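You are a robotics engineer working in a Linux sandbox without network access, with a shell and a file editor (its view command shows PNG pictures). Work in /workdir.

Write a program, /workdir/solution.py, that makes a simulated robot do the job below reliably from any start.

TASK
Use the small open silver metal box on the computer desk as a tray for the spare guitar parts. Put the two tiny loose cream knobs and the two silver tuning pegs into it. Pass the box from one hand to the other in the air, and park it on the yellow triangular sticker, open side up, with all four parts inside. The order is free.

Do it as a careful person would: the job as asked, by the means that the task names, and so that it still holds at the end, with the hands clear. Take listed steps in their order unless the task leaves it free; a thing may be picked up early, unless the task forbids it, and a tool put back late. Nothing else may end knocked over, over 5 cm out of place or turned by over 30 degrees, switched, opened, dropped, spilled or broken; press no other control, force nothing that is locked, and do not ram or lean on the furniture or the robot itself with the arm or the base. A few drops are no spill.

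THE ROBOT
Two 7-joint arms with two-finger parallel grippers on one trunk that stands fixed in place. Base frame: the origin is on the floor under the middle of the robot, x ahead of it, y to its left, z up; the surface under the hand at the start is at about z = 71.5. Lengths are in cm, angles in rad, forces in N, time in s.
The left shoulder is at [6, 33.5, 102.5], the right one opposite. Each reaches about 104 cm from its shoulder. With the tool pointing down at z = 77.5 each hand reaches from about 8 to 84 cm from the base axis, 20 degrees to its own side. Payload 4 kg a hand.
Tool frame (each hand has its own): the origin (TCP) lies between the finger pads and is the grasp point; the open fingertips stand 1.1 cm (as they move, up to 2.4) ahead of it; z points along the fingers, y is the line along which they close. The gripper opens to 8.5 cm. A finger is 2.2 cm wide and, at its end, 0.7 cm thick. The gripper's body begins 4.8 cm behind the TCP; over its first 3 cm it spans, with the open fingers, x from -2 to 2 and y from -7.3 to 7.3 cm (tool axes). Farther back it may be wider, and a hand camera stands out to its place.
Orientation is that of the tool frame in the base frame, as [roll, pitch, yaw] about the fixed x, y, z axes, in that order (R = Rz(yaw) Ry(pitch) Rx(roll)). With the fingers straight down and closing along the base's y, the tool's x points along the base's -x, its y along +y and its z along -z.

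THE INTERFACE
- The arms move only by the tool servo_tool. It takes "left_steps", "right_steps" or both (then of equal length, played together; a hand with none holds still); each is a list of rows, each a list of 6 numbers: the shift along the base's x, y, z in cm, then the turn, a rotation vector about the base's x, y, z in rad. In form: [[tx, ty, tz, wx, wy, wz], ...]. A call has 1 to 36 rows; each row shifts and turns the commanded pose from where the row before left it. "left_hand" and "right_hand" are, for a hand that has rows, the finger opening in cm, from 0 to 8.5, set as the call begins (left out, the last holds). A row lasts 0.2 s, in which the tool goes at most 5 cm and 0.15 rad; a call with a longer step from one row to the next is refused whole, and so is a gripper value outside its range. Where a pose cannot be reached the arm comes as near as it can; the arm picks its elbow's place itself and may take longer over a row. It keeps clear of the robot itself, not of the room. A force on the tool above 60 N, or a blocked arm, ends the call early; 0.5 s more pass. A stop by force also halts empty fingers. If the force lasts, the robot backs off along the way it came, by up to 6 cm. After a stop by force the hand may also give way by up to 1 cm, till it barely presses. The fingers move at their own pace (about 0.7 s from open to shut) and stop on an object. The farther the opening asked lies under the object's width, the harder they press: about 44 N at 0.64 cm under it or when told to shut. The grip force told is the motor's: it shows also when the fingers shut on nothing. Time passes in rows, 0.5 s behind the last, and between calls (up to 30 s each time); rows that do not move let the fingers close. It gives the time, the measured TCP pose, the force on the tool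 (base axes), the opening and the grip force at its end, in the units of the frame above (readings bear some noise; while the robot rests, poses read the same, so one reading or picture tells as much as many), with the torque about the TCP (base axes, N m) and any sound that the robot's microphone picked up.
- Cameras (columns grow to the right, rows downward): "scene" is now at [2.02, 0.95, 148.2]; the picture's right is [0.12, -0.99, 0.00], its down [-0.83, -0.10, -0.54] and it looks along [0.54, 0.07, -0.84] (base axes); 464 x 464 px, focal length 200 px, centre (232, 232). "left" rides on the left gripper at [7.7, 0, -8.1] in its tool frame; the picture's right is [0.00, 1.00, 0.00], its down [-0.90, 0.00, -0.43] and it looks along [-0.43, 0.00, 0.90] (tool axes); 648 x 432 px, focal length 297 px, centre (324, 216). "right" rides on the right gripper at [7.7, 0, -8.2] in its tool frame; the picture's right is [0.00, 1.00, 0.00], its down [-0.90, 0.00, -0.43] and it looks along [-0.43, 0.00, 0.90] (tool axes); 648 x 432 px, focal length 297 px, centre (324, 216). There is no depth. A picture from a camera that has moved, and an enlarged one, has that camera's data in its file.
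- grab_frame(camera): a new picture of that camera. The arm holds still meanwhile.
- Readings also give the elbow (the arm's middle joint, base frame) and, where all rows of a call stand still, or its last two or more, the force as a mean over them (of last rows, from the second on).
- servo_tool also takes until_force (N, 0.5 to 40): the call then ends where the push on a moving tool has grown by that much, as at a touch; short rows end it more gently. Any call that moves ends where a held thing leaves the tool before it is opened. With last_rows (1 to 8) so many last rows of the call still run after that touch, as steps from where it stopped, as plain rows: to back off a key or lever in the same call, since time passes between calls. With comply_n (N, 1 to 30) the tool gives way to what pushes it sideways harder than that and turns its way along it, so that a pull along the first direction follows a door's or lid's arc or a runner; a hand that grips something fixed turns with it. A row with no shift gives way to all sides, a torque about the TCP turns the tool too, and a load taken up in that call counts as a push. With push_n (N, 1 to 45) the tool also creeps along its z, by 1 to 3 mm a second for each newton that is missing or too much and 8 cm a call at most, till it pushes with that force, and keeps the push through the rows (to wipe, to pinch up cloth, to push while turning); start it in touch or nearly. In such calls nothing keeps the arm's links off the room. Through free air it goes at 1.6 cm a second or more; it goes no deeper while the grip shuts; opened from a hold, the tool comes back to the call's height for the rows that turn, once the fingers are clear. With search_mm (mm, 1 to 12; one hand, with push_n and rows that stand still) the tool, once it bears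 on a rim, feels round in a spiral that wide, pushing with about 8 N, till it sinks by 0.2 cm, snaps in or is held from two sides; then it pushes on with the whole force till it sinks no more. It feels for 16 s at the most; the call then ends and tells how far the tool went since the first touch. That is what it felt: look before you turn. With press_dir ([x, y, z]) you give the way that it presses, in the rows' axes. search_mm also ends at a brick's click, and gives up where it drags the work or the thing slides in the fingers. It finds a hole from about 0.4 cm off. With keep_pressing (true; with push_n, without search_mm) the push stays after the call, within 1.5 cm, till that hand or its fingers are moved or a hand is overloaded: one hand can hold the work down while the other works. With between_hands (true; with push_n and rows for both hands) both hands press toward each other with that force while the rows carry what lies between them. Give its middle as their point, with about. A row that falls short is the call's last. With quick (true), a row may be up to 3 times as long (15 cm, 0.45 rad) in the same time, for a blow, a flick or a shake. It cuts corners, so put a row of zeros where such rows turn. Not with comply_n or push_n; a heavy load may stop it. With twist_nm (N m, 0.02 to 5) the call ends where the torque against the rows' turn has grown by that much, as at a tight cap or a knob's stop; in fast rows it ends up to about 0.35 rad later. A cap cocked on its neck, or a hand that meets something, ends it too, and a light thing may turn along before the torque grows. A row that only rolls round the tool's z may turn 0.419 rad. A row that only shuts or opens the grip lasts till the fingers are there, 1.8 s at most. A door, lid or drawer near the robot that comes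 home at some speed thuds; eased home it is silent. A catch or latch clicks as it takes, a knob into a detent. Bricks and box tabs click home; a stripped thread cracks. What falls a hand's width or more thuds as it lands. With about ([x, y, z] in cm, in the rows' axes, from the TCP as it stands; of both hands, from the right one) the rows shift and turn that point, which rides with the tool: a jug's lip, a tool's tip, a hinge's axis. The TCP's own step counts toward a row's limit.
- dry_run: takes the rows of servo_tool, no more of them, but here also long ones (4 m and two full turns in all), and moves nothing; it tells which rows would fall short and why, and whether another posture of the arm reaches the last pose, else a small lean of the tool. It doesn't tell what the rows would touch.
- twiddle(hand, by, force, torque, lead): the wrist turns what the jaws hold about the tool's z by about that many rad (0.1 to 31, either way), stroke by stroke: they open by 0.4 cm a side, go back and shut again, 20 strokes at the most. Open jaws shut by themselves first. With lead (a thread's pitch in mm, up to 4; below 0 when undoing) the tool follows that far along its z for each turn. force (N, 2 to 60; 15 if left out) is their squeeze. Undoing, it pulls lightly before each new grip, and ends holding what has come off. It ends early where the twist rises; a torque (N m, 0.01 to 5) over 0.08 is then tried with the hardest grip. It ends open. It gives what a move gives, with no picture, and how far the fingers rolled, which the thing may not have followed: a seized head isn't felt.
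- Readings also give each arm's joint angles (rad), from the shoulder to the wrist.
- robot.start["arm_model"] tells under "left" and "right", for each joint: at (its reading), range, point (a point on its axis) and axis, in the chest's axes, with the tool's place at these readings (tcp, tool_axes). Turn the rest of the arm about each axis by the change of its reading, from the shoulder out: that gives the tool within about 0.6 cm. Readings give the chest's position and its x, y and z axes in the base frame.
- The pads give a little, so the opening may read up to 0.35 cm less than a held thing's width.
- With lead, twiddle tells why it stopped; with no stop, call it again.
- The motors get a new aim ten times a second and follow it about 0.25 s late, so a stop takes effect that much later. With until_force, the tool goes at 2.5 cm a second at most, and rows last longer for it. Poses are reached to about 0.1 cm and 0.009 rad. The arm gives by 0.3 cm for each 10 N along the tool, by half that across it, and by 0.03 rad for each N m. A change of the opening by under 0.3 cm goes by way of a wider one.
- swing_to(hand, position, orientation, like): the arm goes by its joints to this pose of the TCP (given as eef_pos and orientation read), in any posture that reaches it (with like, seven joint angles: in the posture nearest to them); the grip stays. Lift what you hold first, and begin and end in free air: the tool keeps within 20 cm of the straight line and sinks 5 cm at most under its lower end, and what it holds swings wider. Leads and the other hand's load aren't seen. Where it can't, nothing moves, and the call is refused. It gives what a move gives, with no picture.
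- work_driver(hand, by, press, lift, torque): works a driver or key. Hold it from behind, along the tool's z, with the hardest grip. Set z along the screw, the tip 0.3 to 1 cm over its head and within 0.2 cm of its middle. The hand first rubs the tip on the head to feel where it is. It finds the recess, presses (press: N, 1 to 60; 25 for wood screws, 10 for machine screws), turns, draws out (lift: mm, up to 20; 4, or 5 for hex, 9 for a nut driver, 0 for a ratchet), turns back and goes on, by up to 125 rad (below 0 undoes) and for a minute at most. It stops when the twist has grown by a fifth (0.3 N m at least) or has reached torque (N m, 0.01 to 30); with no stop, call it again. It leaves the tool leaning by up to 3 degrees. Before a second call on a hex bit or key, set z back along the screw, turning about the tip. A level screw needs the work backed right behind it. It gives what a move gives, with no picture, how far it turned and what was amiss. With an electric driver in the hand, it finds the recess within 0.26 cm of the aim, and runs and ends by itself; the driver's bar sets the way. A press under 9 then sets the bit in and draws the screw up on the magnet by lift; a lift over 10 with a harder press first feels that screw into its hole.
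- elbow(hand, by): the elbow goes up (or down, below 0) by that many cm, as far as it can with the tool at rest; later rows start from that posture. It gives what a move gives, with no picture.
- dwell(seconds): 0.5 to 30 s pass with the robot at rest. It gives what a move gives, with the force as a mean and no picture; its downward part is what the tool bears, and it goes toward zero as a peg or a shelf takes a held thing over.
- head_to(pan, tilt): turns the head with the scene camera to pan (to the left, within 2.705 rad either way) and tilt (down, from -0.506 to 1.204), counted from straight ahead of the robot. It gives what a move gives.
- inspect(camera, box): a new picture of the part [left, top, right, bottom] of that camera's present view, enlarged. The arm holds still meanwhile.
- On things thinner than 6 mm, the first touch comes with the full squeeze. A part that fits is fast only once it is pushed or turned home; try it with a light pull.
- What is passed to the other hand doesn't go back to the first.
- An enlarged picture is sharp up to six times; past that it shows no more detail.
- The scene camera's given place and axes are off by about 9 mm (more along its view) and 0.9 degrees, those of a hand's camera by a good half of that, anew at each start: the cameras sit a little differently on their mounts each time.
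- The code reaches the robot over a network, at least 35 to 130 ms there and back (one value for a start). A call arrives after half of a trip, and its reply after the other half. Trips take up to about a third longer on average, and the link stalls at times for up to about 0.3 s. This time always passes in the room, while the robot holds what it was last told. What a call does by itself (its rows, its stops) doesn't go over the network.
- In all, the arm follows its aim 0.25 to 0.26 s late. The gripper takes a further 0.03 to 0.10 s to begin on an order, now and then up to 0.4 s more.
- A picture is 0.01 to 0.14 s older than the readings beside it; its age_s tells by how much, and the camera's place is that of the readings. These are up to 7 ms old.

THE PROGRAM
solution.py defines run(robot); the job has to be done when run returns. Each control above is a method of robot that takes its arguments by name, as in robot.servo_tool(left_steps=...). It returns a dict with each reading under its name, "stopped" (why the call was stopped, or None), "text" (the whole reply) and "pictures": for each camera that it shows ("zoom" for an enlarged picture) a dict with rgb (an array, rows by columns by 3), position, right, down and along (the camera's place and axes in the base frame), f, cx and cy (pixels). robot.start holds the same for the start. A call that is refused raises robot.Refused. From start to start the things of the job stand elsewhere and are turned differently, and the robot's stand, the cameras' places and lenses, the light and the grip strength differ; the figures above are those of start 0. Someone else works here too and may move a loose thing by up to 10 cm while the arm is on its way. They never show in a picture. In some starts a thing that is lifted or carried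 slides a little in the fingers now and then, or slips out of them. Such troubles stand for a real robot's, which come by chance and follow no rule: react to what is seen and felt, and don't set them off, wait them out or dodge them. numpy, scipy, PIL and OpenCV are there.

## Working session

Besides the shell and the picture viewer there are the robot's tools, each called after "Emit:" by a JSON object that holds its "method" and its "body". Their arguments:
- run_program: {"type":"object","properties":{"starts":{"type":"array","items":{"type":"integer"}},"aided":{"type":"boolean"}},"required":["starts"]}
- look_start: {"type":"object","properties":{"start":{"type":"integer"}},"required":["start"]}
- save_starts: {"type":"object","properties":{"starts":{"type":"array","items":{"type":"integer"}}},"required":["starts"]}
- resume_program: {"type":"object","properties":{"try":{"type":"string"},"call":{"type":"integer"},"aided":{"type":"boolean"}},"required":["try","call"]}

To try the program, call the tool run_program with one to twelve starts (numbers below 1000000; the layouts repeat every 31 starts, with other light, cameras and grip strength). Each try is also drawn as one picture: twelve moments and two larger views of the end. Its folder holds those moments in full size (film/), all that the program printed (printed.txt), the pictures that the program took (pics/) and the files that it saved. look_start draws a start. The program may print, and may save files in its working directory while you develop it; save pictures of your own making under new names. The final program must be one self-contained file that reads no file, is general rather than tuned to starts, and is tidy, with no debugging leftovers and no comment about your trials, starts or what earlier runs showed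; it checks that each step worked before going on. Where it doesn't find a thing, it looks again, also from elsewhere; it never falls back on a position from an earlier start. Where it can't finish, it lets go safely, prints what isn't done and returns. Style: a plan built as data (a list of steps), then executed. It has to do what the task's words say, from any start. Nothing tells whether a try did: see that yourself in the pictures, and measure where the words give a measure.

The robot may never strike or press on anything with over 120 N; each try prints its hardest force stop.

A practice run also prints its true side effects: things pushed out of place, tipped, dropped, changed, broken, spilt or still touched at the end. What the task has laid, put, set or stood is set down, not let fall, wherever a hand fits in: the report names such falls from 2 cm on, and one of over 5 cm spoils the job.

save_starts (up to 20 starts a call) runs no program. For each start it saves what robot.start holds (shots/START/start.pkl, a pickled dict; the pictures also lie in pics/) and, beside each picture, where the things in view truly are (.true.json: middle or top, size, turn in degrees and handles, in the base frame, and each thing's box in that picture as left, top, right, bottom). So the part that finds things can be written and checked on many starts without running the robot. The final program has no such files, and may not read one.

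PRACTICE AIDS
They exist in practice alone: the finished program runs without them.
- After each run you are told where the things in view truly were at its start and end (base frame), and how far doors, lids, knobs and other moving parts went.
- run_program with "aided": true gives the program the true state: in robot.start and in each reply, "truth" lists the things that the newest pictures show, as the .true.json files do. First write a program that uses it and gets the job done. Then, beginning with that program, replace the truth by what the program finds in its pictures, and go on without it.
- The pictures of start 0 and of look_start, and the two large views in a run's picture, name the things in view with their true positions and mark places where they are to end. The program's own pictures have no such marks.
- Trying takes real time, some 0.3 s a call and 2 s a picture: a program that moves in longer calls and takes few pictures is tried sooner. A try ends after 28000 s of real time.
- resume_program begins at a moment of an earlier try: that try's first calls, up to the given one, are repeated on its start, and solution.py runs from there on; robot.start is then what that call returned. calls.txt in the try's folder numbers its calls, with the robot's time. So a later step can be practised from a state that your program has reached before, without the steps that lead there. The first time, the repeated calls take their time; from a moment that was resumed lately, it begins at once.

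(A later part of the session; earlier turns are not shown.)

```bash
cd /workdir && cat src/60_planner*
```

```text
# ---------------------------------------------------------------- choosing poses

STANDOFF = 8.0      # how far before a thing the hand stops for a last look
HOVER = 5.0         # how high over its place a thing is brought before it is lowered
PASS_HEIGHT = 6.0
RELEASE = 0.7       # how much the fingers open inside the box


@dataclass
class Pick:
    hand: str
    grasp: Grasp
    lift: tuple         # shifts from the grasp, one after the other
    posture: np.ndarray


def inside(box, thing):
    x, y, z = carry(np.linalg.inv(box.frame), carry(thing.frame, (0, 0, 0.6)))
    return abs(x) < BOX_LENGTH / 2 and abs(y) < BOX_WIDTH / 2 and 0 < z < BOX_HEIGHT


class Planner:
    """Picks, from many candidates, the poses that leave the most room and that the arms can reach."""

    def __init__(self, body):
        self.body = body

    def clear_grasps(self, thing):
        """The grasps that the hand can get to without touching anything, best first."""
        body = self.body
        furniture, itself = Obstacles(body.furniture() + TRUNK), Obstacles(thing.solids())
        neighbours = body.loose(but=[thing])
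        if thing.kind == "box":
            neighbours += [s for part in body.stowed(thing) for s in part.solids()]
        graze = 0.25 if thing.kind == "knob" else -0.1
        found = []
        for grip, grasps in grasps_of(thing):
            tools, costs = np.array([g.tool for g in grasps]), np.array([g.cost for g in grasps])
            kept = np.flatnonzero(np.any([arm.reaches(tools) for arm in body.arms.values()], 0))
            wide, shut = finger_balls(grip.opening), finger_balls(grip.width)
            upper = np.vstack([HAND_BODY, wide[wide[:, 3] > 0]])
            checks = [(furniture, upper, (0, 3, 5.5, STANDOFF), 0.5, 2.0, 3), (furniture, wide, (0,), 0.1, 0.2, 1),
                      (furniture, wide, (3, 5.5, STANDOFF), 0.5, 1.5, 1),
                      (itself, wide, (0, 1.5), 0.15, 0.4, 1), (itself, finger_balls(grip.width + 0.5), (0,), 0.1, 0.2, 1)]
            if neighbours:
                checks += [(Obstacles(neighbours), np.vstack([HAND_BODY, wide]), (0, 1, 2.5, 5), -graze, 0.8, 2),
                           (Obstacles(neighbours), shut, (0,), -graze, 0.6, 2)]
            for obstacles, balls, backs, least, wanted, weight in checks:
                room = np.min([obstacles.clearance(backed(tools[kept], back), balls) for back in backs], 0)
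                costs[kept] += weight * shortfall(room, wanted)
                kept = kept[room > least]
            found += [Grasp(tools[i], grip, costs[i]) for i in kept]
        return sorted(found, key=lambda grasp: grasp.cost)

    def lift(self, thing, grasp):
        """Shifts that take the thing off its place: straight up where there is room, else out from under things."""
        obstacles = Obstacles(self.body.furniture() + TRUNK + self.body.loose(but=[thing]))
        load = Load.taken(thing, grasp.tool, grasp.grip)
        balls = np.vstack([hand_balls(grasp.grip.width), load.balls()])
        back, side = -grasp.tool[:3, 2], grasp.tool[:3, 1]
        level = unit(back * (1, 1, 0))
        options = [(UP, end) for end in (4.5 * UP, 3.5 * UP + 2 * level, 2.5 * UP + 3.5 * level, 6 * back, 9 * back)]
        options += [(back, 9 * back)] + [(0.6 * UP, 0.6 * UP + slide, 3 * UP + slide)
                                         for slide in (6 * level, 6 * side, -6 * side, 10 * level, 9 * side, -9 * side)]
        best, highest = None, -np.inf
        for number, shifts in enumerate(options):
            if 2.7 - 0.05 * number < highest:
                break
            poses = [shifted(grasp.tool, shift) for shift in shifts]
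            room = obstacles.clearance(np.concatenate([along(a, b, 6) for a, b in zip(poses, poses[1:])]), balls)
            merit = min(room[-1], 2) + min(room.min(), 0.7) - 0.05 * number
            if room[-1] > 1 and room.min() > -0.25 and merit > highest:
                best, highest = shifts if number else shifts[1:], merit
        return best

    def pick(self, thing, hands, sequel):
        """The best pick for which `sequel(hand, load)` finds routes that go on from it, or None."""
        body, best, lowest, extras = self.body, None, np.inf, {}
        for grasp in self.clear_grasps(thing):
            if grasp.cost + 1.0 > lowest:
                break
            load = Load.taken(thing, grasp.tool, grasp.grip)
            poses = [backed(grasp.tool, STANDOFF), grasp.tool]
            attitude = grasp.tool[2, :3] if grasp.grip.axis is None else load.frame[:3].ravel()
            for hand in hands:
                alike = (hand, grasp.grip.width, *np.round(attitude, 1))
                if grasp.cost + extras.get(alike, 0) + 0.5 > lowest or extras.get(alike) == np.inf:
                    continue
                lift = body.arms[hand].reaches(np.array(poses)).all() and self.lift(thing, grasp)
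                routes = body.routes(hand, poses + [shifted(grasp.tool, lift[-1])]) if lift else ()
                if not len(routes):
                    continue
                then, cost = sequel(hand, load)[:2]
                extras[alike] = cost + (then.cost.min() if len(then) else 0)
                if len(then):
                    cost += grasp.cost + (routes.cost + 0.4 * then.costs_from(routes.last).min(1)).min()
                    if cost < lowest:
                        best, lowest = Pick(hand, grasp, lift, routes.best(body.joints(hand), then)), cost
        return best

    def park(self, hand, load):
        return self.stand(hand, load, self.body.sticker)

    def stand(self, hand, load, spot):
        """The routes, cost and tool pose for setting a load down on a spot, pointing at the right shoulder."""
        body = self.body
        bearing = heading(spot - body.arms["right"].shoulder)
        turns = np.arange(-90, 270, 10)
        axes = Rotation.align_vectors([UP], [load.up])[0].as_matrix() @ load.frame[:3, :3]
        rest = pose(-Thing(load.thing.kind, pose(axes=axes)).bottom() * UP, about_z(-heading(axes[:, 0])) @ axes)
        frames = np.array([pose(spot, about_z(bearing + turn)) @ rest for turn in turns])
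        tools = frames @ np.linalg.inv(load.frame)
        around = Obstacles(body.furniture()[1:] + body.loose(but=[load.thing]))
        load_room = around.clearance(frames, load.thing.balls())
        hand_room = np.min([around.clearance(t, hand_balls(load.grip.opening))
                            for t in (tools, backed(tools, 3), shifted(tools, HOVER * UP))], 0)
        costs = 6 * np.sin(np.radians(turns)) ** 2 + 8 * shortfall(load_room, 4) + 3 * shortfall(hand_room, 2)
        for i in np.argsort(costs):
            if load_room[i] > 0.5 and hand_room[i] > 0.4:
                routes = body.routes(hand, [shifted(tools[i], HOVER * UP), tools[i], backed(tools[i], 6)])
                if len(routes) and routes.cost.min() < 3:
                    return routes, costs[i], tools[i]
        return (), np.inf, None

    def aside(self, hand, load):
        """The same for a free place on the desk's front strip, clear of the sticker and in reach of both hands."""
        body = self.body
        places = carry(body.desk, [(x, y, 0) for x in (6, 9, 12) for y in range(-66, -8, 2)])
        room = Obstacles(body.furniture()[1:] + body.loose(but=[load.thing])).distance(places + 3 * UP)
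        room = np.minimum(room, np.linalg.norm(places - body.sticker, axis=1) - 7)
        costs = 200 * shortfall(room, 8) + np.linalg.norm(places - carry(body.desk, (8, -26, 0)), axis=1)
        options = (self.stand(hand, load, place) for place in places[np.argsort(costs)[:8]])
        return next((option for option in options if len(option[0])), ((), np.inf, None))

    def meeting(self, giver, load):
        """The giver's routes, the cost and the taker's grasp for a pass in the air over the free desk."""
        body, taker = self.body, OTHER[giver]
        box, giving = Thing("box", np.eye(4)), np.linalg.inv(load.frame)
        hand = Obstacles([s for back in (0, 3, 6) for s in hand_solids(backed(giving, back), load.grip.opening)])
        takes = []
        for grip, grasps in grasps_of(box):
            tools = np.array([g.tool for g in grasps])
            room = np.min([hand.clearance(backed(tools, back), hand_balls(grip.opening)) for back in (0, 3)], 0)
            own = Obstacles(box.solids()).clearance(tools, finger_balls(grip.opening))
            takes += [Grasp(g.tool, grip, g.cost + 5 * shortfall(r, 3.5))
                      for g, r, o in zip(grasps, room, own) if r > 1.2 and o > 0.3]
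        sites = [(x, y, turn) for x in (7, 10) for y in (-10, -16, -22) for turn in range(0, 360, 15)]
        boxes = body.desk @ np.array([pose((x, y, PASS_HEIGHT), about_z(turn)) for x, y, turn in sites])
        around = Obstacles(body.furniture() + TRUNK + body.loose(but=[load.thing]))

        def room_for(tools, opening):
            balls = hand_balls(opening, fine=False)
            return np.min([around.clearance(backed(tools, back), balls) for back in (0, STANDOFF)], 0)

        def strain(arm, tools):
            line = tools[:, :3, 3] - arm.wrist * tools[:, :3, 2] - arm.shoulder
            return (np.where(arm.reaches(tools), 0, np.inf) + ((np.linalg.norm(line, axis=1) - 52) / 18) ** 2
                    - 1.5 * (unit(line) * tools[:, :3, 2]).sum(1))

        room = np.minimum(room_for(boxes @ giving, load.grip.opening), around.clearance(boxes, box.balls()))
        site_costs = np.where(room > 2.5, strain(body.arms[giver], boxes @ giving), np.inf)
        for take in sorted(takes, key=lambda grasp: grasp.cost)[:8]:
            taken = Load(load.thing, np.linalg.inv(take.tool), take.tool[2, :3], take.grip, take.grip.width)
            parking, park_cost, _ = self.park(taker, taken)
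            if not len(parking):
                continue
            tools = boxes @ take.tool
            costs = np.where(room_for(tools, take.grip.opening) > 2.5,
                             site_costs + strain(body.arms[taker], tools), np.inf)
            for i in np.argsort(costs)[:min(4, np.isfinite(costs).sum())]:
                gives = body.routes(giver, [boxes[i] @ giving, backed(boxes[i] @ giving, STANDOFF)],
                                    hand_solids(tools[i], take.grip.opening))
                if not len(gives):
                    continue
                arm = body.arms[giver].solids(gives.first[np.argmin(gives.cost)], load.grip.width)
                takings = body.routes(taker, [backed(tools[i], STANDOFF), tools[i]], arm)
                if len(takings):
                    cost = take.cost + park_cost + (takings.cost + 0.4 * parking.costs_from(takings.last).min(1)).min()
                    return gives, cost, take
        return (), np.inf, None

    def drop(self, hand, load):
        """The routes, cost and tool pose for setting a part down in the box: on its floor, else on what it holds."""
        box, = self.body.known("box")
        contents = self.body.stowed(box)
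        for avoided, tipping, extra in ((contents, (0, 30), 0), (contents, (30, 80), 0), ([], (0, 30), 30)):
            routes, cost, tool = self.drop_between(hand, load, box, avoided, tipping)
            if len(routes):
                break
        return routes, cost + extra, tool

    def drop_between(self, hand, load, box, contents, tipping):
        """Knobs are packed towards the far end of the box and pegs towards the near one."""
        body, arm = self.body, self.body.arms[hand]
        held, fingers = load.balls(), finger_balls(load.width + RELEASE)
        natural = np.degrees(np.arccos(np.clip(-load.up[2], -1, 1)))
        outward = np.sign(box.frame[:3, 0] @ (box.place - body.arms["right"].shoulder))
        end = outward if load.thing.kind == "knob" else -outward
        spots = np.array([(x, y, FLOOR + 0.1) for x in np.arange(-4.5, 4.6, 0.3) for y in (-1.2, -0.5, 0, 0.5, 1.2)])
        tools, costs = [], []
        for azimuth, tilt, flipped in itertools.product(range(0, 360, 15), {round(natural), 0, 15, 28, 40}, (0, 1)):
            axes = aim(azimuth, tilt, flipped)
            points = held[:, :3] @ axes.T
            low, high = (points - held[:, 3:]).min(0), (points + held[:, 3:]).max(0)
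            origin = -(low + high) / 2
            origin[2] = -min(low[2], (fingers[:, :3] @ axes.T)[:, 2].min() - 0.1)
            tipped = np.degrees(np.arccos(np.clip(axes[2] @ load.up, -1, 1)))
            if tipping[0] <= tipped < tipping[1] and tilt < 60 and arm.reaches(box.frame @ pose(origin + HOVER * UP, axes)):
                tools.append(box.frame @ shifted(np.tile(pose(origin, axes), (len(spots), 1, 1)), spots))
                costs.append((tipped / 15) ** 2 + 0.5 * (4 - end * spots[:, 0] + (high[0] - low[0]) / 2))
        if not tools:
            return (), np.inf, None
        tools, costs = np.concatenate(tools), np.concatenate(costs)
        near = [s for thing in contents for s in thing.solids()] + [s.within(box.frame) for s in box_walls(2.5)]
        shadows = Obstacles([Solid(s.frame, (*s.half[:2], 9), s.pad, s.round) if lean(s.frame) < 10 else s
                             for s in near])
        room = shadows.clearance(tools, held)
        fits = room > 0.2
        falls = np.array([0, 0.6, 1.1])
        tools = np.concatenate([shifted(tools[fits], fall * UP) for fall in falls])
        costs = ((costs + 3 * shortfall(room, 0.7))[fits] + 1.5 * falls[:, None]).ravel()
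        balls, pads = np.vstack([HAND_BODY, fingers]), fingers[fingers[:, 3] == 0]
        walls, around = Obstacles(near), Obstacles(body.furniture()[1:] + body.loose(but=[load.thing]))
        order, best, failed = np.argsort(costs), ((), np.inf, None), set()
        for chunk in np.array_split(order, len(order) // 400 + 1):
            if not len(chunk) or costs[chunk[0]] > best[1]:
                break
            chunk = chunk[walls.clearance(tools[chunk], pads[::4]) > 0.2]
            room = np.minimum(walls.clearance(tools[chunk], pads), around.clearance(tools[chunk], balls))
            chunk, room = chunk[room > 0.2], room[room > 0.2]
            for cost, i in sorted(zip(costs[chunk] + 3 * shortfall(room, 0.7), chunk)):
                way, track = tools[i][:3, :3].tobytes(), along(tools[i], shifted(tools[i], HOVER * UP), 6)
                if cost < best[1] and way not in failed and around.clearance(track, balls).min() > 0.2:
                    routes = body.routes(hand, [track[-1], tools[i]])
                    if len(routes) and routes.cost.min() < 4:
                        best = routes, cost, tools[i]
                    else:
                        failed.add(way)
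        return best
```

```bash
cd /workdir && cat src/80_job*; cat dev/mk.sh dev/trace.py
```

```text
# ---------------------------------------------------------------- the job

class Job:
    """The actions of the plan and the tests of their results. Each action can be begun again after trouble."""

    def __init__(self, robot):
        self.body = Body(robot)
        self.planner = Planner(self.body)
        self.eyes = Eyes(self.body)
        self.has_passed = self.has_reviewed = False

    def holder(self, kind):
        return next((hand for hand, load in self.body.loads.items() if load and load.thing.kind == kind), None)

    def in_the_way(self):
        return [thing for thing in self.body.things
                if thing.kind != "box" and np.linalg.norm(thing.place - self.body.sticker) < 7]

    # Tests.

    def surveyed(self):
        return self.body.sticker is not None

    def sticker_free(self):
        return self.parked() or self.holder("box") or not self.in_the_way()

    def passed(self):
        return self.has_passed

    def parked(self):
        return not self.holder("box") and any(np.linalg.norm(box.place - self.body.sticker) < 1.3
                                              for box in self.body.known("box"))

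    def stowed(self, kind, count):
        return sum(part.kind == kind for part in self.body.contents) >= count

    def reviewed(self):
        return self.has_reviewed

    def hands_clear(self):
        body = self.body
        return not body.held() and all(np.linalg.norm(body.tool(hand)[:3, 3] - thing.place) > 20
                                       for hand in HANDS for thing in body.things)

    # Parts of actions.

    def close_on(self, hand, thing, tool, grip):
        """Moves in from the standoff, shuts the fingers and checks that they hold the thing."""
        body = self.body
        body.line(hand, backed(tool, STANDOFF / 2))
        blocked = body.feel(hand, tool, step=0.5, touch=5) > 0.45
        if not blocked:
            body.fingers(hand, 0)
        width = body.opening(hand)
        if blocked or not grip.width - 0.4 < width < grip.width + 0.7:
            if thing not in body.held():
                body.lose(thing)
            body.fingers(hand, grip.opening)
            body.line(hand, backed(body.tool(hand), STANDOFF))
            raise Trouble(f"the {hand} hand " + ("was blocked" if blocked else f"shut to {width:.2f} cm")
                          + f" at the {thing.kind}")
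        body.loads[hand] = Load.taken(thing, tool, grip)
        body.loads[hand].width = width

    def take(self, thing, *options):
        """Picks a thing up for the first option (hands, sequel) that can be done, after a close look. Tells the hand."""
        body = self.body
        for _ in range(4):
            pick = next(filter(None, (self.planner.pick(thing, *option) for option in options)), None)
            if pick is None:
                body.lose(thing)
                raise Trouble(f"no way to take the {thing.kind}")
            hand, grip, before = pick.hand, pick.grasp.grip, thing.frame
            body.rest(OTHER[hand])
            body.fingers(hand, min(grip.opening, body.opening(hand)))
            body.travel(hand, pick.posture)
            body.fingers(hand, grip.opening)
            if self.eyes.check(hand, thing) is False:
                raise Trouble(f"the {thing.kind} is no longer where it was seen")
            if grip.axis is None:
                tool = shifted(pick.grasp.tool, carry(thing.frame, grip.point) - carry(before, grip.point))
            else:
                tool = thing.frame @ np.linalg.inv(before) @ pick.grasp.tool
            if close(pick.grasp.tool, tool, 0.5, 0.1):
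                self.close_on(hand, thing, tool, grip)
                for near in body.things:
                    if np.linalg.norm(near.place - thing.place) < 5:
                        near.views = []
                for shift in pick.lift:
                    body.line(hand, shifted(tool, shift), step=0.8)
                return hand
        raise Trouble(f"the {thing.kind} does not stay in place")

    def let_go(self, hand, opening):
        self.body.held()
        self.body.loads[hand] = None
        self.body.fingers(hand, opening)
        self.has_reviewed = False

    def set_down(self, hand, choose):
        """Stands a load on the desk, at the tool pose that a method of the planner chooses."""
        body, eyes, load = self.body, self.eyes, self.body.loads[hand]
        thing = load.thing
        routes, _, tool = choose(hand, load)
        if tool is None:
            raise Trouble(f"no room to set the {thing.kind} down")
        body.rest(OTHER[hand])
        body.travel(hand, routes.best(body.joints(hand)))
        body.line(hand, shifted(tool, 3 * UP))
        if body.feel(hand, shifted(tool, -UP), step=0.25, touch=3) > (2 if thing.kind == "box" else 3):
            body.line(hand, shifted(tool, HOVER * UP))
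            if thing.kind == "box" and eyes.look(OTHER[hand], *eyes.looks_at(thing.place, 26)[0][1:]):
                eyes.check_box_in(hand)
            raise Trouble(f"the {thing.kind} met something above the desk")
        self.let_go(hand, load.grip.opening)
        thing.frame, thing.views = tool @ load.frame, []
        body.line(hand, backed(body.tool(hand), STANDOFF))
        eyes.confirm(thing, hand)

    def put_aside(self, kinds=("knob", "peg")):
        for kind in kinds:
            if self.holder(kind):
                self.set_down(self.holder(kind), self.planner.aside)

    # Actions.

    def look_around(self):
        self.eyes.survey()

    def free_sticker(self):
        self.put_aside()
        for part in self.in_the_way()[:1]:
            self.take(part, (HANDS, self.planner.aside))
            self.put_aside()

    def pass_box(self):
        """Where the giver cannot take the box as it stands, it is first set down in a better place."""
        body, planner = self.body, self.planner
        giver, taker = "right", "left"
        self.put_aside()
        if not self.holder("box"):
            self.take(self.eyes.find("box"), ([giver], planner.meeting), (HANDS, planner.aside))
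        if self.holder("box") != giver:
            return self.put_aside(["box"])
        load = body.loads[giver]
        body.rest(taker)
        routes, _, take = planner.meeting(giver, load)
        if take is None:
            self.put_aside(["box"])
            raise Trouble("no place to pass the box")
        body.travel(giver, routes.best(body.joints(giver)))
        planned = body.tool(giver) @ load.frame @ take.tool
        routes = body.routes(taker, [backed(planned, STANDOFF), planned], body.other_arm(taker))
        if not len(routes):
            raise Trouble("the box is out of the other hand's reach")
        body.fingers(taker, take.grip.opening)
        taken = Load.taken(Thing("box", np.eye(4)), take.tool, take.grip)
        body.travel(taker, routes.best(body.joints(taker), planner.park(taker, taken)[0] or None))
        self.eyes.check_box_in(giver)
        tool = body.tool(giver) @ load.frame @ take.tool
        if not close(planned, tool, 1.2, 0.12):
            raise Trouble(f"the box has slid in the {giver} hand")
        body.held()
        self.close_on(taker, load.thing, tool, take.grip)
        self.let_go(giver, load.grip.opening)
        self.has_passed = True
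        body.line(giver, backed(body.tool(giver), STANDOFF))
        self.eyes.check_box_in(taker)

    def park_box(self):
        self.put_aside()
        if not self.holder("box"):
            box = self.eyes.find("box")
            if self.parked():
                return
            self.take(box, (["left"], self.planner.park))
        self.set_down(self.holder("box"), self.planner.park)

    def stow(self, kind, _):
        """Puts a part into the box. A hand that cannot reach in there sets it down for the other one."""
        body, planner, eyes = self.body, self.planner, self.eyes
        box, hand = eyes.find("box"), self.holder(kind)
        if not hand:
            self.put_aside()
            part = eyes.find(kind)
            if part is None:
                return
            hand = self.take(part, (HANDS, planner.drop), (HANDS, planner.aside))
        load = body.loads[hand]
        routes, _, tool = planner.drop(hand, load)
        if tool is None:
            return self.put_aside()
        before = box.frame
        body.rest(OTHER[hand])
        body.travel(hand, routes.best(body.joints(hand)))
        if eyes.check(hand, box) is False or not close(before, box.frame, 0.6, 0.1):
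            raise Trouble("the box is no longer where it was parked")
        tool = box.frame @ np.linalg.inv(before) @ tool
        body.line(hand, shifted(tool, (HOVER - 0.5) * UP))
        body.feel(hand, tool, step=0.5, touch=2.5)
        if body.held() and load.thing.bottom() - box.place[2] > FLOOR + 2:
            body.line(hand, shifted(tool, HOVER * UP), step=0.8)
            box.views = []
            self.put_aside()
            raise Trouble(f"the {kind} was stopped above the box's floor")
        self.let_go(hand, load.width + RELEASE)
        part = load.thing
        part.views, part.frame = [], shifted(part.frame, (box.place[2] + FLOOR - part.bottom()) * UP)
        body.line(hand, shifted(tool, HOVER * UP), step=0.8)
        eyes.check_stowed(hand, part, box)
        if not eyes.confirm(box, hand) or not inside(box, part):
            part.views = []
            raise Trouble(f"the box was gone from under the {kind}")
        body.stow(part, box)

    def review(self):
        """Looks from well away at the box, and round it for any part that was not seen to lie in it."""
        body, eyes = self.body, self.eyes
        box = eyes.find("box")
        views = [view for look in eyes.looks_at(box.place, 36) for view in eyes.look(*look)]
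        if not views or not eyes.check(views[-1].hand, box):
            raise Trouble("the box was not seen where it was parked")
        for part in [part for part in body.contents if not part.views]:
            if eyes.pick_out(part.kind, views, zoom=views[-1].hand, near=box.place):
                body.contents.remove(part)
                raise Trouble(f"a {part.kind} lies beside the box")
        self.has_reviewed = True

    def clear_hands(self):
        """Takes both hands away, after setting down whatever they still hold."""
        self.put_aside(["knob", "peg", "box"])
        for hand in HANDS:
            self.body.rest(hand)


@dataclass(frozen=True)
class Step:
    name: str
    action: Callable
    done: Callable
    arguments: tuple = ()
    needs: Callable = Job.surveyed


PLAN = [
    Step("find the desk and the things on it", Job.look_around, Job.surveyed, needs=lambda job: True),
    Step("take parts off the sticker", Job.free_sticker, Job.sticker_free),
    Step("pass the box from the right hand to the left", Job.pass_box, Job.passed),
    Step("park the box on the sticker", Job.park_box, Job.parked, needs=Job.passed),
    Step("put the first knob into the box", Job.stow, Job.stowed, ("knob", 1), Job.parked),
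    Step("put the second knob into the box", Job.stow, Job.stowed, ("knob", 2), Job.parked),
    Step("put the first peg into the box", Job.stow, Job.stowed, ("peg", 1), Job.parked),
    Step("put the second peg into the box", Job.stow, Job.stowed, ("peg", 2), Job.parked),
    Step("look the result over", Job.review, Job.reviewed, needs=Job.parked),
    Step("take the hands away", Job.clear_hands, Job.hands_clear),
]
ATTEMPTS = 8


def run(robot):
    """Always works on the first step that is not done, so that what has come undone is done again."""
    job, attempts = Job(robot), Counter()

    def undone():
        return [step for step in PLAN if not (step.needs(job) and step.done(job, *step.arguments))]

    while step := next((step for step in undone() if step.needs(job) and attempts[step] < ATTEMPTS), None):
        attempts[step] += 1
        try:
            step.action(job, *step.arguments)
        except Trouble as trouble:
            print(f"trouble in '{step.name}': {trouble}")
    for step in undone():
        print("not done:", step.name)
    if not undone():
        print("the box stands on the sticker with all four parts in it")
cd /workdir; cat src/*.py $1 > solution.py; python3 -m py_compile solution.py; wc -l solution.py


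import pickle, time as _time, sys as _sys
_f=open('trace.txt','w',buffering=1); _print=print; LOG=[]; _job=[]; _n=[0]; _truth=[None]; _sc=[]
def print(*a,**k):
    _print(*a,**k,file=_f)
    if not str(a[0]).startswith('  '): _print(*a,**k)
np.set_printoptions(precision=2,suppress=True,linewidth=170)
NAMES={'open pedal shell':'box','spare guitar knob':'knob','spare tuning peg':'peg'}
def _L(p):
    d=_job[0].body.desk; return p if d is None else carry(np.linalg.inv(d),p)
_call=Body.call
def _traced(self,control,**k):
    try: r=_call(self,control,**k)
    except Trouble:
        print('  REFUSED',control,k.get('hand'),np.array(k.get('like',0)),'from',self.joints(k.get('hand','left'))); raise
    _n[0]+=1
    if r.get('pictures') and 'truth' in r: _truth[0]=r['truth']
    if 'left_eef_pos' in r:
        h=k.get('hand') or('left' if 'left_steps' in k else 'right'); T=self.tool(h)
        snd=[v for kk,v in r.items() if 'sound' in kk or 'heard' in kk]
        print(f"    #{_n[0]} t{r['time_s']} {control[:5]} {h[0]} {_L(T[:3,3])} az{heading(T[:3,2]):.0f} t{np.degrees(np.arccos(min(1,-T[2,2]))):.0f} w{r[h+'_width']} F{np.linalg.norm(r[h+'_contact_force']):.1f} {snd or ''} {'STOP '+str(r['stopped'])[-60:] if r['stopped'] else ''}")
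    return r
Body.call=_traced
_snap=Eyes.snap
def _sn(s,hand,*a):
    v=_snap(s,hand,*a); b=s.body
    fr=_sys._getframe(1); tag=fr.f_code.co_name
    LOG.append(dict(n=_n[0],tag=tag,cam=hand,zoom=bool(a),focal=v.focal,centre=v.centre,told=v.told,truth=_truth[0],desk=b.desk,
        things=[(t.kind,t.frame) for t in b.things],contents=[(t.kind,t.frame) for t in b.contents],loads={h:l and(l.thing.kind,l.frame,l.width) for h,l in b.loads.items()},
        st={k:x for k,x in b.state.items() if k not in('pictures','text','truth','arm_model')}))
    return v
Eyes.snap=_sn
_fit=fit
def fit(*a,**k):
    r=_fit(*a,**k); _sc.append((round(float(r[1]),2),r[0])); return r
def _err(t,seen=None):
    c=[x for l in LOG[::-1] for x in(l['truth'] or []) if NAMES.get(x['name'])==t.kind] if seen else [x for x in _truth[0] or [] if NAMES.get(x['name'])==t.kind]
    if not c: return ''
    bl=t.balls(); P=carry(t.frame,bl[:,:3]); mid=carry(t.frame,(0,0,{'box':1.8,'knob':.9,'peg':1.5}[t.kind]))
    x=min(c,key=lambda x:np.linalg.norm(mid-x['centre'])); dy=heading(t.frame[:3,0])-x['yaw']-(90 if t.kind=='box' else 0); m=180 if t.kind=='box' else 360
    return f"err{mid-x['centre']}"+('' if t.kind=='knob' else f" yaw{(dy+m/2)%m-m/2:.0f}")+f" lean{lean(t.frame):.0f}/{x['tilt']}"
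def _wrap(name,show):
    f=getattr(Eyes,name)
    def g(s,*a,**k):
        n=len(_sc); t0=_time.process_time(); r=f(s,*a,**k); print(f'  {name} #{_n[0]}',[x[0] for x in _sc[n:]],show(s,r,[x[1] for x in _sc[n:]],*a),f'{_time.process_time()-t0:.0f}s'); return r
    setattr(Eyes,name,g)
_wrap('pick_out',lambda s,r,F,kind,*a:f'{kind} '+(f'{_L(r.place)} {_err(r,1)}' if r else 'NONE '+str([_L(t.place).round() for t in F])))
_wrap('pick_out_inside',lambda s,r,F,kind,*a:f'{kind} {r}')
_wrap('check',lambda s,r,F,h,t:f'{t.kind} {r} {_L(t.place)} {_err(t)}')
_wrap('check_box_in',lambda s,r,F,h:f'{F[0].kind} moved{(np.linalg.inv(LOG[-1]["loads"][h][1])@np.linalg.inv(s.body.tool(h))@F[0].frame)[:3,3]} {_err(F[0])}')
_wrap('check_stowed',lambda s,r,F,h,t,b:f'{t.kind} seen={bool(t.views)} {carry(np.linalg.inv(b.frame),t.place)} {_err(t)}')
def _sv(s,r,F):
    m=[t['centre'] for t in s.body.robot.start.get('truth',[]) if t['name']=='wireless microphone']
    return f"desk {s.body.desk[:3,3]} yaw{heading(s.body.desk[:3,0]):.1f} true {m and(m[0][0]-8.2,m[0][1]+40.4)} sticker {_L(s.body.sticker)} {s.mounts} {s.woods}"
_wrap('survey',_sv)
_ji=Job.__init__
def _j(s,r): _ji(s,r); _job.append(s)
Job.__init__=_j
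_run=run
def run(robot):
    try: _run(robot)
    finally:
        print('cpu',round(_time.process_time()),'sim',_job[0].body.state['time_s']); _f.close(); e=_job[0].eyes
        pickle.dump(dict(log=LOG,mounts=e.mounts,woods=e.woods,desk=e.body.desk),open('log.pkl','wb'))
```

```bash
cd /workdir && cat src/62_views* src/63_fit* src/64_find*
```

```text
# ---------------------------------------------------------------- pictures

CAMERA = pose((7.7, 0, -8.1), np.array([(0, 1, 0), (-0.903, 0, -0.43), (-0.43, 0, 0.903)]).T)


def blurred(image, sigma):
    return cv2.GaussianBlur(image, (0, 0), sigma)


def plane_grid(frame, xs, ys, z, step):
    """Points of a level plane, as rows of equal x in a frame."""
    x, y = np.meshgrid(np.arange(*xs, step), np.arange(*ys, step), indexing="ij")
    return carry(frame, np.dstack([x, y, np.full_like(x, z)]))


class View:
    """A picture with its camera's pose, which can be corrected for the way the camera sits on its mount."""

    def __init__(self, rgb, focal, centre, frame, hand=None, screens=None):
        self.rgb, self.focal, self.centre, self.hand, self.screens = rgb, focal, centre, hand, screens
        self.told = self.frame = frame
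        self.wood = 0.9
        self.mask = np.ones(rgb.shape[:2], np.float32)

    @classmethod
    def of(cls, picture, hand, screens):
        frame = pose(picture["position"], np.column_stack([picture[key] for key in ("right", "down", "along")]))
        return cls(picture["rgb"], picture["f"], np.array([picture["cx"], picture["cy"]]) - 0.5, frame, hand, screens)

    @property
    def eye(self):
        return self.frame[:3, 3]

    def mount(self, error):
        self.frame = self.told @ pose(error[:3], Rotation.from_rotvec(error[3:6]).as_matrix())
        return self

    def without(self, things):
        """This view with things that are known already masked out."""
        view = copy.copy(self)
        view.mask = self.mask.copy()
        for thing in things:
            for cloud, radius in CLOUDS[thing.kind]:
                if self.frames(carry(thing.frame, cloud), -2000).all():
                    hull = cv2.convexHull(np.int32(self.project(carry(thing.frame, cloud))))
                    cv2.fillConvexPoly(view.mask, hull, 0)
                    cv2.polylines(view.mask, [hull], True, 0, int(2 * (radius + 0.15) * self.scale(thing.place)) + 1)
        return view

    def project(self, points):
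        local = (points - self.eye) @ self.frame[:3, :3]
        return local[..., :2] / np.maximum(local[..., 2:], 1e-3) * self.focal + self.centre

    def on_plane(self, pixels, z):
        flat = (pixels - self.centre) / self.focal
        rays = np.concatenate([flat, np.ones_like(flat[..., :1])], -1) @ self.frame[:3, :3].T
        return self.eye + rays * (z - self.eye[2]) / rays[..., 2:]

    def scale(self, point):
        """Pixels for a cm at a point."""
        return self.focal / max((point - self.eye) @ self.frame[:3, 2], 1)

    def frames(self, points, border=3):
        pixels = self.project(points)
        return ((pixels > border) & (pixels < np.array(self.rgb.shape[1::-1]) - border)).all(-1)

    def shows(self, points):
        """Which points lie in the picture with nothing known in front of them."""
        shown = self.frames(points)
        if self.screens and shown.any():
            shown[shown] = ~self.screens.hide(points[shown], self.eye)
        return shown

    def sample(self, image, points):
        """The values of an image of this view at a table of points."""
        pixels = np.clip(self.project(points), -1e4, 1e4).astype(np.float32)
        return cv2.remap(image, pixels, None, cv2.INTER_LINEAR, borderMode=cv2.BORDER_REPLICATE)

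    def logs(self, sigma):
        """The smoothed logarithms of the colours, in which shade is only an offset."""
        return np.log(blurred(self.rgb.astype(np.float32), sigma) + 10)

    def warmth(self, sigma=0.6):
        logs = self.logs(sigma)
        return logs[..., 0] - logs[..., 2]

    def paleness(self):
        """1 on metal and on cream, 0 on wood, in its shade too, and on black."""
        light = blurred(self.rgb[..., 1].astype(np.float32), 0.6)
        return np.clip((self.wood - 0.06 - self.warmth()) / 0.4, 0, 1) * np.clip((light - 25) / 35, 0, 1)


def texture_matches(views, grid, reach):
    """Rows of two views' numbers and the pixels where they show the same patch of a plane."""
    textures, shown, half, matches = [], [], 14, []
    for view in views:
        flat = view.sample(view.logs(0.5).mean(2), grid)
        textures.append(blurred(flat, 1) - blurred(flat, 4))
        shown.append(ndimage.minimum_filter(view.shows(grid[::7, ::7]), 5))
    far = half + reach
    for (a, b), i, j in itertools.product(itertools.combinations(range(len(views)), 2),
                                          range(far, grid.shape[0] - far, 14), range(far, grid.shape[1] - far, 14)):
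        patch = textures[a][i - half:i + half + 1, j - half:j + half + 1]
        if shown[a][i // 7, j // 7] and shown[b][i // 7, j // 7] and 0.005 < patch.std() < 0.06:
            fit = cv2.matchTemplate(textures[b][i - far:i + far + 1, j - far:j + far + 1], patch, cv2.TM_CCOEFF_NORMED)
            u, v = np.unravel_index(fit.argmax(), fit.shape)
            if fit[u, v] > 0.7 and 0 < min(u, v) and max(u, v) < 2 * reach:
                sides = np.array([fit[u - 1:u + 2:2, v], fit[u, v - 1:v + 2:2]])
                bends = 2 * fit[u, v] - sides.sum(1)
                if bends.min() > 0.02:
                    shift = np.array([u, v]) - reach + (sides[:, 1] - sides[:, 0]) / (2 * bends)
                    there = grid[i, j] + shift @ (np.array([grid[1, 0], grid[0, 1]]) - grid[0, 0])
                    matches.append((a, b, *views[a].project(grid[i, j]), *views[b].project(there)))
    return np.array(matches).reshape(-1, 6)


def calibrate(views, desk):
    """The error of a camera's mount (shift, turn) and the desk's height, from the wood's grain in several views."""
    found = np.r_[np.zeros(6), desk[2, 3]]
    for reach in (20, 6):
        grid = plane_grid(desk, (-5, 20), (-90, 2), found[6] - desk[2, 3], 0.12)
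        matches = texture_matches([view.mount(found) for view in views], grid, reach)
        if len(matches) < 40:
            raise Trouble("too little of the desk was seen to set the camera")

        def misfit(values):
            gaps = np.zeros((len(matches), 3))
            for number, view in enumerate(views):
                first, second = matches[:, 0] == number, matches[:, 1] == number
                gaps[first] += view.mount(values).on_plane(matches[first, 2:4], values[6])
                gaps[second] -= view.on_plane(matches[second, 4:6], values[6])
            height = np.full(len(matches) // 2, (values[6] - desk[2, 3]) / 0.1)
            return np.r_[gaps[:, :2].ravel() / 0.05, height, values[:3], values[3:6] / 0.02]

        for tolerance in (5, 1):
            found = least_squares(misfit, found, loss="cauchy", f_scale=tolerance, x_scale=[1] * 3 + [0.02] * 3 + [1]).x
    for view in views:
        view.mount(found)
    return found[:6], found[6]


# ---------------------------------------------------------------- fitting outlines to pictures

def box_rim(z, corner=0.6):
    return np.array([(*(np.sign(way) * (BOX_LENGTH / 2 - corner, BOX_WIDTH / 2 - corner) + corner * way), z)
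                     for way in ring(20) @ about_z(9)[:2, :2]])


# Each kind's outline is that of convex clouds of points, swollen by a radius.
CLOUDS = {kind: [(outline_points(solid), solid.pad) for solid in solids] for kind, solids in SHAPES.items()}
CLOUDS["box"] = [(box_rim(BOX_HEIGHT - 0.05), 0), (np.vstack([box_rim(0.2), box_rim(BOX_HEIGHT - 0.05)]), 0)]
INSIDES = {kind: Obstacles(solids) for kind, solids in SHAPES.items()}


def contour(thing, eye, step):
    """Points along the outlines of a thing that an eye sees, and their outward normals, in the thing's frame."""
    eye = carry(np.linalg.inv(thing.frame), eye)
    along = unit(UP - eye)
    right = unit(np.cross(along, (0.31, 0.53, 0.79)))
    across = np.array([right, np.cross(along, right)])
    points, normals = [], []
    for cloud, radius in CLOUDS[thing.kind]:
        if radius:
            cloud = (cloud[:, None] + radius * ring(12) @ across).reshape(-1, 3)
        flat = (cloud - eye) @ across.T / ((cloud - eye) @ along)[:, None] * np.linalg.norm(eye)
        hull = cv2.convexHull(flat.astype(np.float32), returnPoints=False)[:, 0]
        hull = np.r_[hull, hull[0]]
        marks = np.r_[0, np.cumsum(np.linalg.norm(np.diff(flat[hull], axis=0), axis=1))]
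        even = np.arange(step / 2, marks[-1], step)
        points.append(np.column_stack([np.interp(even, marks, column) for column in cloud[hull].T]))
        normals.append(unit(np.cross(np.diff(cloud[hull], axis=0)[np.searchsorted(marks, even) - 1], points[-1] - eye)))
    points, normals = np.vstack(points), np.vstack(normals)
    sight = points[:, None] + np.array([0.1, 0.35, 0.7, 1.1, 1.6])[:, None] * unit(eye - points)[:, None]
    seen = INSIDES[thing.kind].distance(sight).min(1) > -0.1
    return points[seen], normals[seen]


class Window(View):
    """The surroundings of a place in a view, with the slope of paleness and the direction of edges at one blur."""

    def __init__(self, view, place, radius, blur):
        pixel, along = blur / 1.5, unit(place - view.eye)
        right = unit(np.cross(view.frame[:3, 1], along))
        down = np.cross(along, right)
        steps = np.arange(-radius, radius, pixel)
        points = place + steps[:, None] * right + steps[:, None, None] * down
        rgb = view.sample(blurred(view.rgb.astype(np.float32), max(0.4 * pixel * view.scale(place), 0.3)), points)
        super().__init__(rgb, np.linalg.norm(place - view.eye) / pixel, np.full(2, radius / pixel),
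                         pose(view.eye, np.column_stack([right, down, along])))
        self.wood, self.blur = view.wood, blur
        few = cv2.resize(points, (22, 22))
        self.clear = cv2.resize(np.float32(view.shows(few + 2.5 * unit(view.eye - few))), rgb.shape[:2])
        self.clear *= view.sample(view.mask, points)
        fall_y, fall_x = np.gradient(-3.8 * blurred(self.paleness(), 1.5))
        dy, dx = np.gradient(self.logs(0.7), axis=(0, 1))
        energy = blurred((dx * dx + dy * dy).mean(2), 1) + 0.04 ** 2
        ways = [blurred(part.mean(2), 1) / energy for part in (dx * dx - dy * dy, 2 * dx * dy)]
        self.features = np.dstack([fall_x, fall_y, *[blurred(way, 0.8) for way in ways]]).astype(np.float32)

    def votes(self, thing, frames):
        """The support that this window gives to each of some frames near the thing's, and how much of it shows."""
        points, normals = contour(thing, self.eye, max(1.5 * self.blur, 0.3 if thing.kind == "box" else 0.12))
        at = carry(thing.frame, points)
        x, y = unit(self.project(carry(thing.frame, points + 0.01 * normals)) - self.project(at)).T
        clear = (self.sample(self.clear, at[None])[0] > 0.9) & self.frames(at, 1)
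        weights = np.column_stack([x, y, x * x - y * y, 2 * x * y]) * clear[:, None] / len(points)
        return np.einsum("fpc,pc->f", self.sample(self.features, carry(frames, points)), weights), clear.mean()


def support(windows, thing, frames):
    """How well each frame agrees with the pictures: about 0 by chance and 1 for a sharp, pale outline."""
    votes, shares = zip(*[window.votes(thing, frames) for window in windows])
    return np.sum(votes, 0) / max(sum(shares), 0.45)


def nudges(frame, shifts, turns, axes=np.eye(3)[:2], spin=UP, pivot=None):
    """The frames got by each pair of shifts along two axes and each turn (degrees) about a third."""
    pivot = frame[:3, 3] if pivot is None else pivot
    moves = np.array(list(itertools.product(shifts, repeat=2))) @ axes
    turned = [pose(pivot, Rotation.from_rotvec(np.radians(turn) * spin).as_matrix()) @ shifted(frame, -pivot)
              for turn in turns]
    return np.concatenate([shifted(np.tile(one, (len(moves), 1, 1)), moves) for one in turned])


RADIUS = {"box": 7.2, "peg": 2.7, "knob": 1.4}
BLURS = {"box": (0.5, 0.22, 0.1), "peg": (0.25, 0.12, 0.06), "knob": (0.2, 0.1, 0.05)}


def fit(views, kind, seeds, reach, **freedom):
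    """The thing that agrees best with the views, within `reach` of one of the seed frames, and its support."""
    middle = np.mean([carry(seed, UP) for seed in seeds], 0)
    views = [view for view in views if view.frames(middle, -0.6 * RADIUS[kind] * view.scale(middle))]
    ranked = [(0.0, seed) for seed in seeds]
    for level, blur in enumerate(BLURS[kind]):
        windows = [Window(view, middle, RADIUS[kind] + reach + 1, blur) for view in views]
        windows = [window for window in windows if window.clear.mean() > 0.15]
        if not windows:
            return Thing(kind, seeds[0]), 0.0
        turn = np.degrees(blur / RADIUS[kind])
        grids = [(np.arange(-reach, reach + 0.01, blur), [0])] if level == 0 else []
        grids += [(size * blur * np.arange(-2, 3), size * turn * np.arange(-2, 3)) for size in (0.7, 0.25)[:level + 1]]
        for shifts, turns in grids:
            frames = [nudges(frame, shifts, turns, **freedom) for _, frame in ranked]
            scores = [support(windows, Thing(kind, frame), near) for (_, frame), near in zip(ranked, frames)]
            ranked = sorted(((score.max(), near[score.argmax()]) for score, near in zip(scores, frames)),
                            key=lambda entry: -entry[0])[:(10, 3, 1)[level]]
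    return Thing(kind, ranked[0][1]), ranked[0][0]


# How a thing can come to rest, as turns about its x and y in degrees. The first is upright.
RESTS = {"box": [(0, 0)], "knob": [(0, 0), (180, 0), (99, 0)],
         "peg": [(0, 0), (90, 0), (-90, 0), (113, 0), (-113, 0), (180, 24)]}


def resting(kind, place, rests):
    """Seed frames for a thing that rests at a place with any heading."""
    seeds = []
    for rest in rests:
        axes = Rotation.from_euler("xy", rest, degrees=True).as_matrix()
        lying = pose(-(axes @ UP) * (1, 1, 0) - Thing(kind, pose(axes=axes)).bottom() * UP, axes)
        headings = [0] if kind == "knob" and abs(axes[2, 2]) > 0.9 else range(0, 180 if kind == "box" else 360, 15)
        seeds += [pose(place, about_z(angle)) @ lying for angle in headings]
    return seeds


# ---------------------------------------------------------------- finding the desk, the sticker and pale things

def straight_edge(a, b, z=0.0):
    """Points along an edge of the furniture and the way to its brighter side, which is on the left."""
    a, b = np.array([*a, z], float), np.array([*b, z], float)
    points = np.linspace(a, b, int(np.linalg.norm(b - a)))
    return np.stack([points, np.tile(np.cross(UP, unit(b - a)), (len(points), 1))], 1)


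def round_edge(x, y, radius, z):
    ways = np.column_stack([ring(60), np.zeros(60)])
    return np.stack([(x, y, z) + radius * ways, ways], 1)


DESK_EDGES = np.concatenate([
    straight_edge((-0.2, -2), (-0.2, 2 - DESK_WIDTH)), straight_edge((35, 0), (2, 0)),
    straight_edge((2, -DESK_WIDTH), (18, -DESK_WIDTH)), round_edge(*STAND_FOOT[:2], STAND_FOOT[2] + 0.1, 0.6),
    straight_edge((18.3, -55), (16.8, -12), 0.6), straight_edge((19, -10.7), (31, -10.4), 0.6),     # keyboard
    straight_edge((32, -56.3), (22, -56.3), RISER_TOP)])
DESK_MIDDLE = (8, -45, 0)
WIDE_SEARCH = (30, 1.0, [0])        # reach, step, turns in degrees
ROUGH_SEARCH = (3.5, 0.5, np.arange(-4, 4.1))
FINE_SEARCH = (0.7, 0.1, np.arange(-0.8, 0.81, 0.2))


def locate_desk(views, desk, reach, step, turns):
    """The desk frame near the given one with the clearest steps in brightness at its edges, and their mean."""
    desks = nudges(desk, np.arange(-reach, reach + 1e-6, step), turns, pivot=carry(desk, DESK_MIDDLE))
    points, ways = DESK_EDGES.transpose(1, 0, 2)
    spread, total, count = max(step, 0.2), 0, 1
    for view in views:
        light = view.logs(max(0.5 * spread * view.scale(carry(desk, DESK_MIDDLE)), 0.4))[..., 0]
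        shown = view.shows(carry(desk, points + 1.5 * ways + UP)) if view.screens else view.frames(carry(desks, points))
        bright, dark = (view.sample(light, carry(desks, points + side * spread * ways)) for side in (1, -1))
        total += (np.tanh((bright - dark) / 0.6) * shown).sum(1)
        count += shown.sum(-1)
    return desks[total.argmax()], total.max() / np.max(count)


def mosaic(views, images, grid):
    """The mean of the views' images on a grid of points, with near views counting more; NaN where none shows."""
    total = weight = 0
    for view, image in zip(views, images):
        shown = np.kron(view.shows(grid[1::3, 1::3]), np.ones((3, 3)))
        share = cv2.resize(shown, grid.shape[1::-1]) * view.sample(view.mask, grid) * view.frames(grid)
        share /= np.linalg.norm(grid - view.eye, axis=-1)
        total, weight = total + share * view.sample(image, grid), weight + share
    return np.where(weight > 0, total / np.maximum(weight, 1e-9), np.nan)


def locate_sticker(views, desk):
    """The middle of the yellow triangle, or None."""
    step = 0.15
    grid = plane_grid(desk, (-3, 36), (-DESK_WIDTH, 3), 0.1, step)
    yellow = mosaic(views, [view.logs(0.7) @ np.float32((0, 1, -1)) for view in views], grid)
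    blobs, _ = cv2.findContours(np.uint8(yellow > np.nanmedian(yellow) + 0.45), cv2.RETR_EXTERNAL, cv2.CHAIN_APPROX_NONE)
    for blob in sorted(blobs, key=cv2.contourArea, reverse=True)[:5]:
        area, corners = cv2.minEnclosingTriangle(np.float32(blob))
        if 25 < area * step ** 2 < 70 and cv2.contourArea(blob) > 0.6 * area:
            column, row = corners.mean(0)[0]
            return grid[0, 0] + step * desk[:3, :2] @ (row, column)
    return None


def ground(points):
    """The points (desk frame) set onto the highest surface over them on which a thing can lie."""
    points = np.array(points, float) * (1, 1, 0)
    for solid in SUPPORTS:
        on_top = points * (1, 1, 0) + (solid.frame[2, 3] + solid.half[2]) * UP
        over = Obstacles([solid]).distance(on_top) < 0.01
        points[over] = on_top[over]
    return points


# For each kind: the size and the height of its pale spot, the least paleness, and how far back on the desk it is sought.
SPOTS = {"box": (2.2, 2.0, 0.3, 30), "peg": (0.7, 0.8, 0.12, 27), "knob": (0.45, 0.8, 0.15, 42)}
SPOT_STEP = 0.25
GROUND = ground(plane_grid(pose(), (0, 42), (-DESK_WIDTH, 0), 0, SPOT_STEP))
FREE_GROUND = Obstacles(FURNITURE).distance(GROUND + 0.8 * UP) > 0.45
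# The keyboard's back and the stack beside the desk are pale themselves.
FREE_GROUND &= (GROUND[..., 2] > 5) | (GROUND[..., 1] > -87) & ((GROUND[..., 0] < 29) | (GROUND[..., 2] == 0))


def pale_spots(views, desk, kind):
    """Places on the furniture where something pale of about a kind's size lies, the palest first."""
    blur, height, least, depth = SPOTS[kind]
    grid = carry(desk, GROUND)
    pale = mosaic(views, [view.paleness() for view in views], grid + height * UP)
    pale = np.nan_to_num(pale)
    zone = FREE_GROUND & (GROUND[..., 0] < depth)
    pale = blurred(pale * zone, blur / SPOT_STEP) - 0.7 * blurred(pale, 3 * blur / SPOT_STEP)
    peaks = (pale == ndimage.maximum_filter(pale, int(4 * blur / SPOT_STEP))) & (pale > least)
    return grid[peaks][np.argsort(-pale[peaks])]
```

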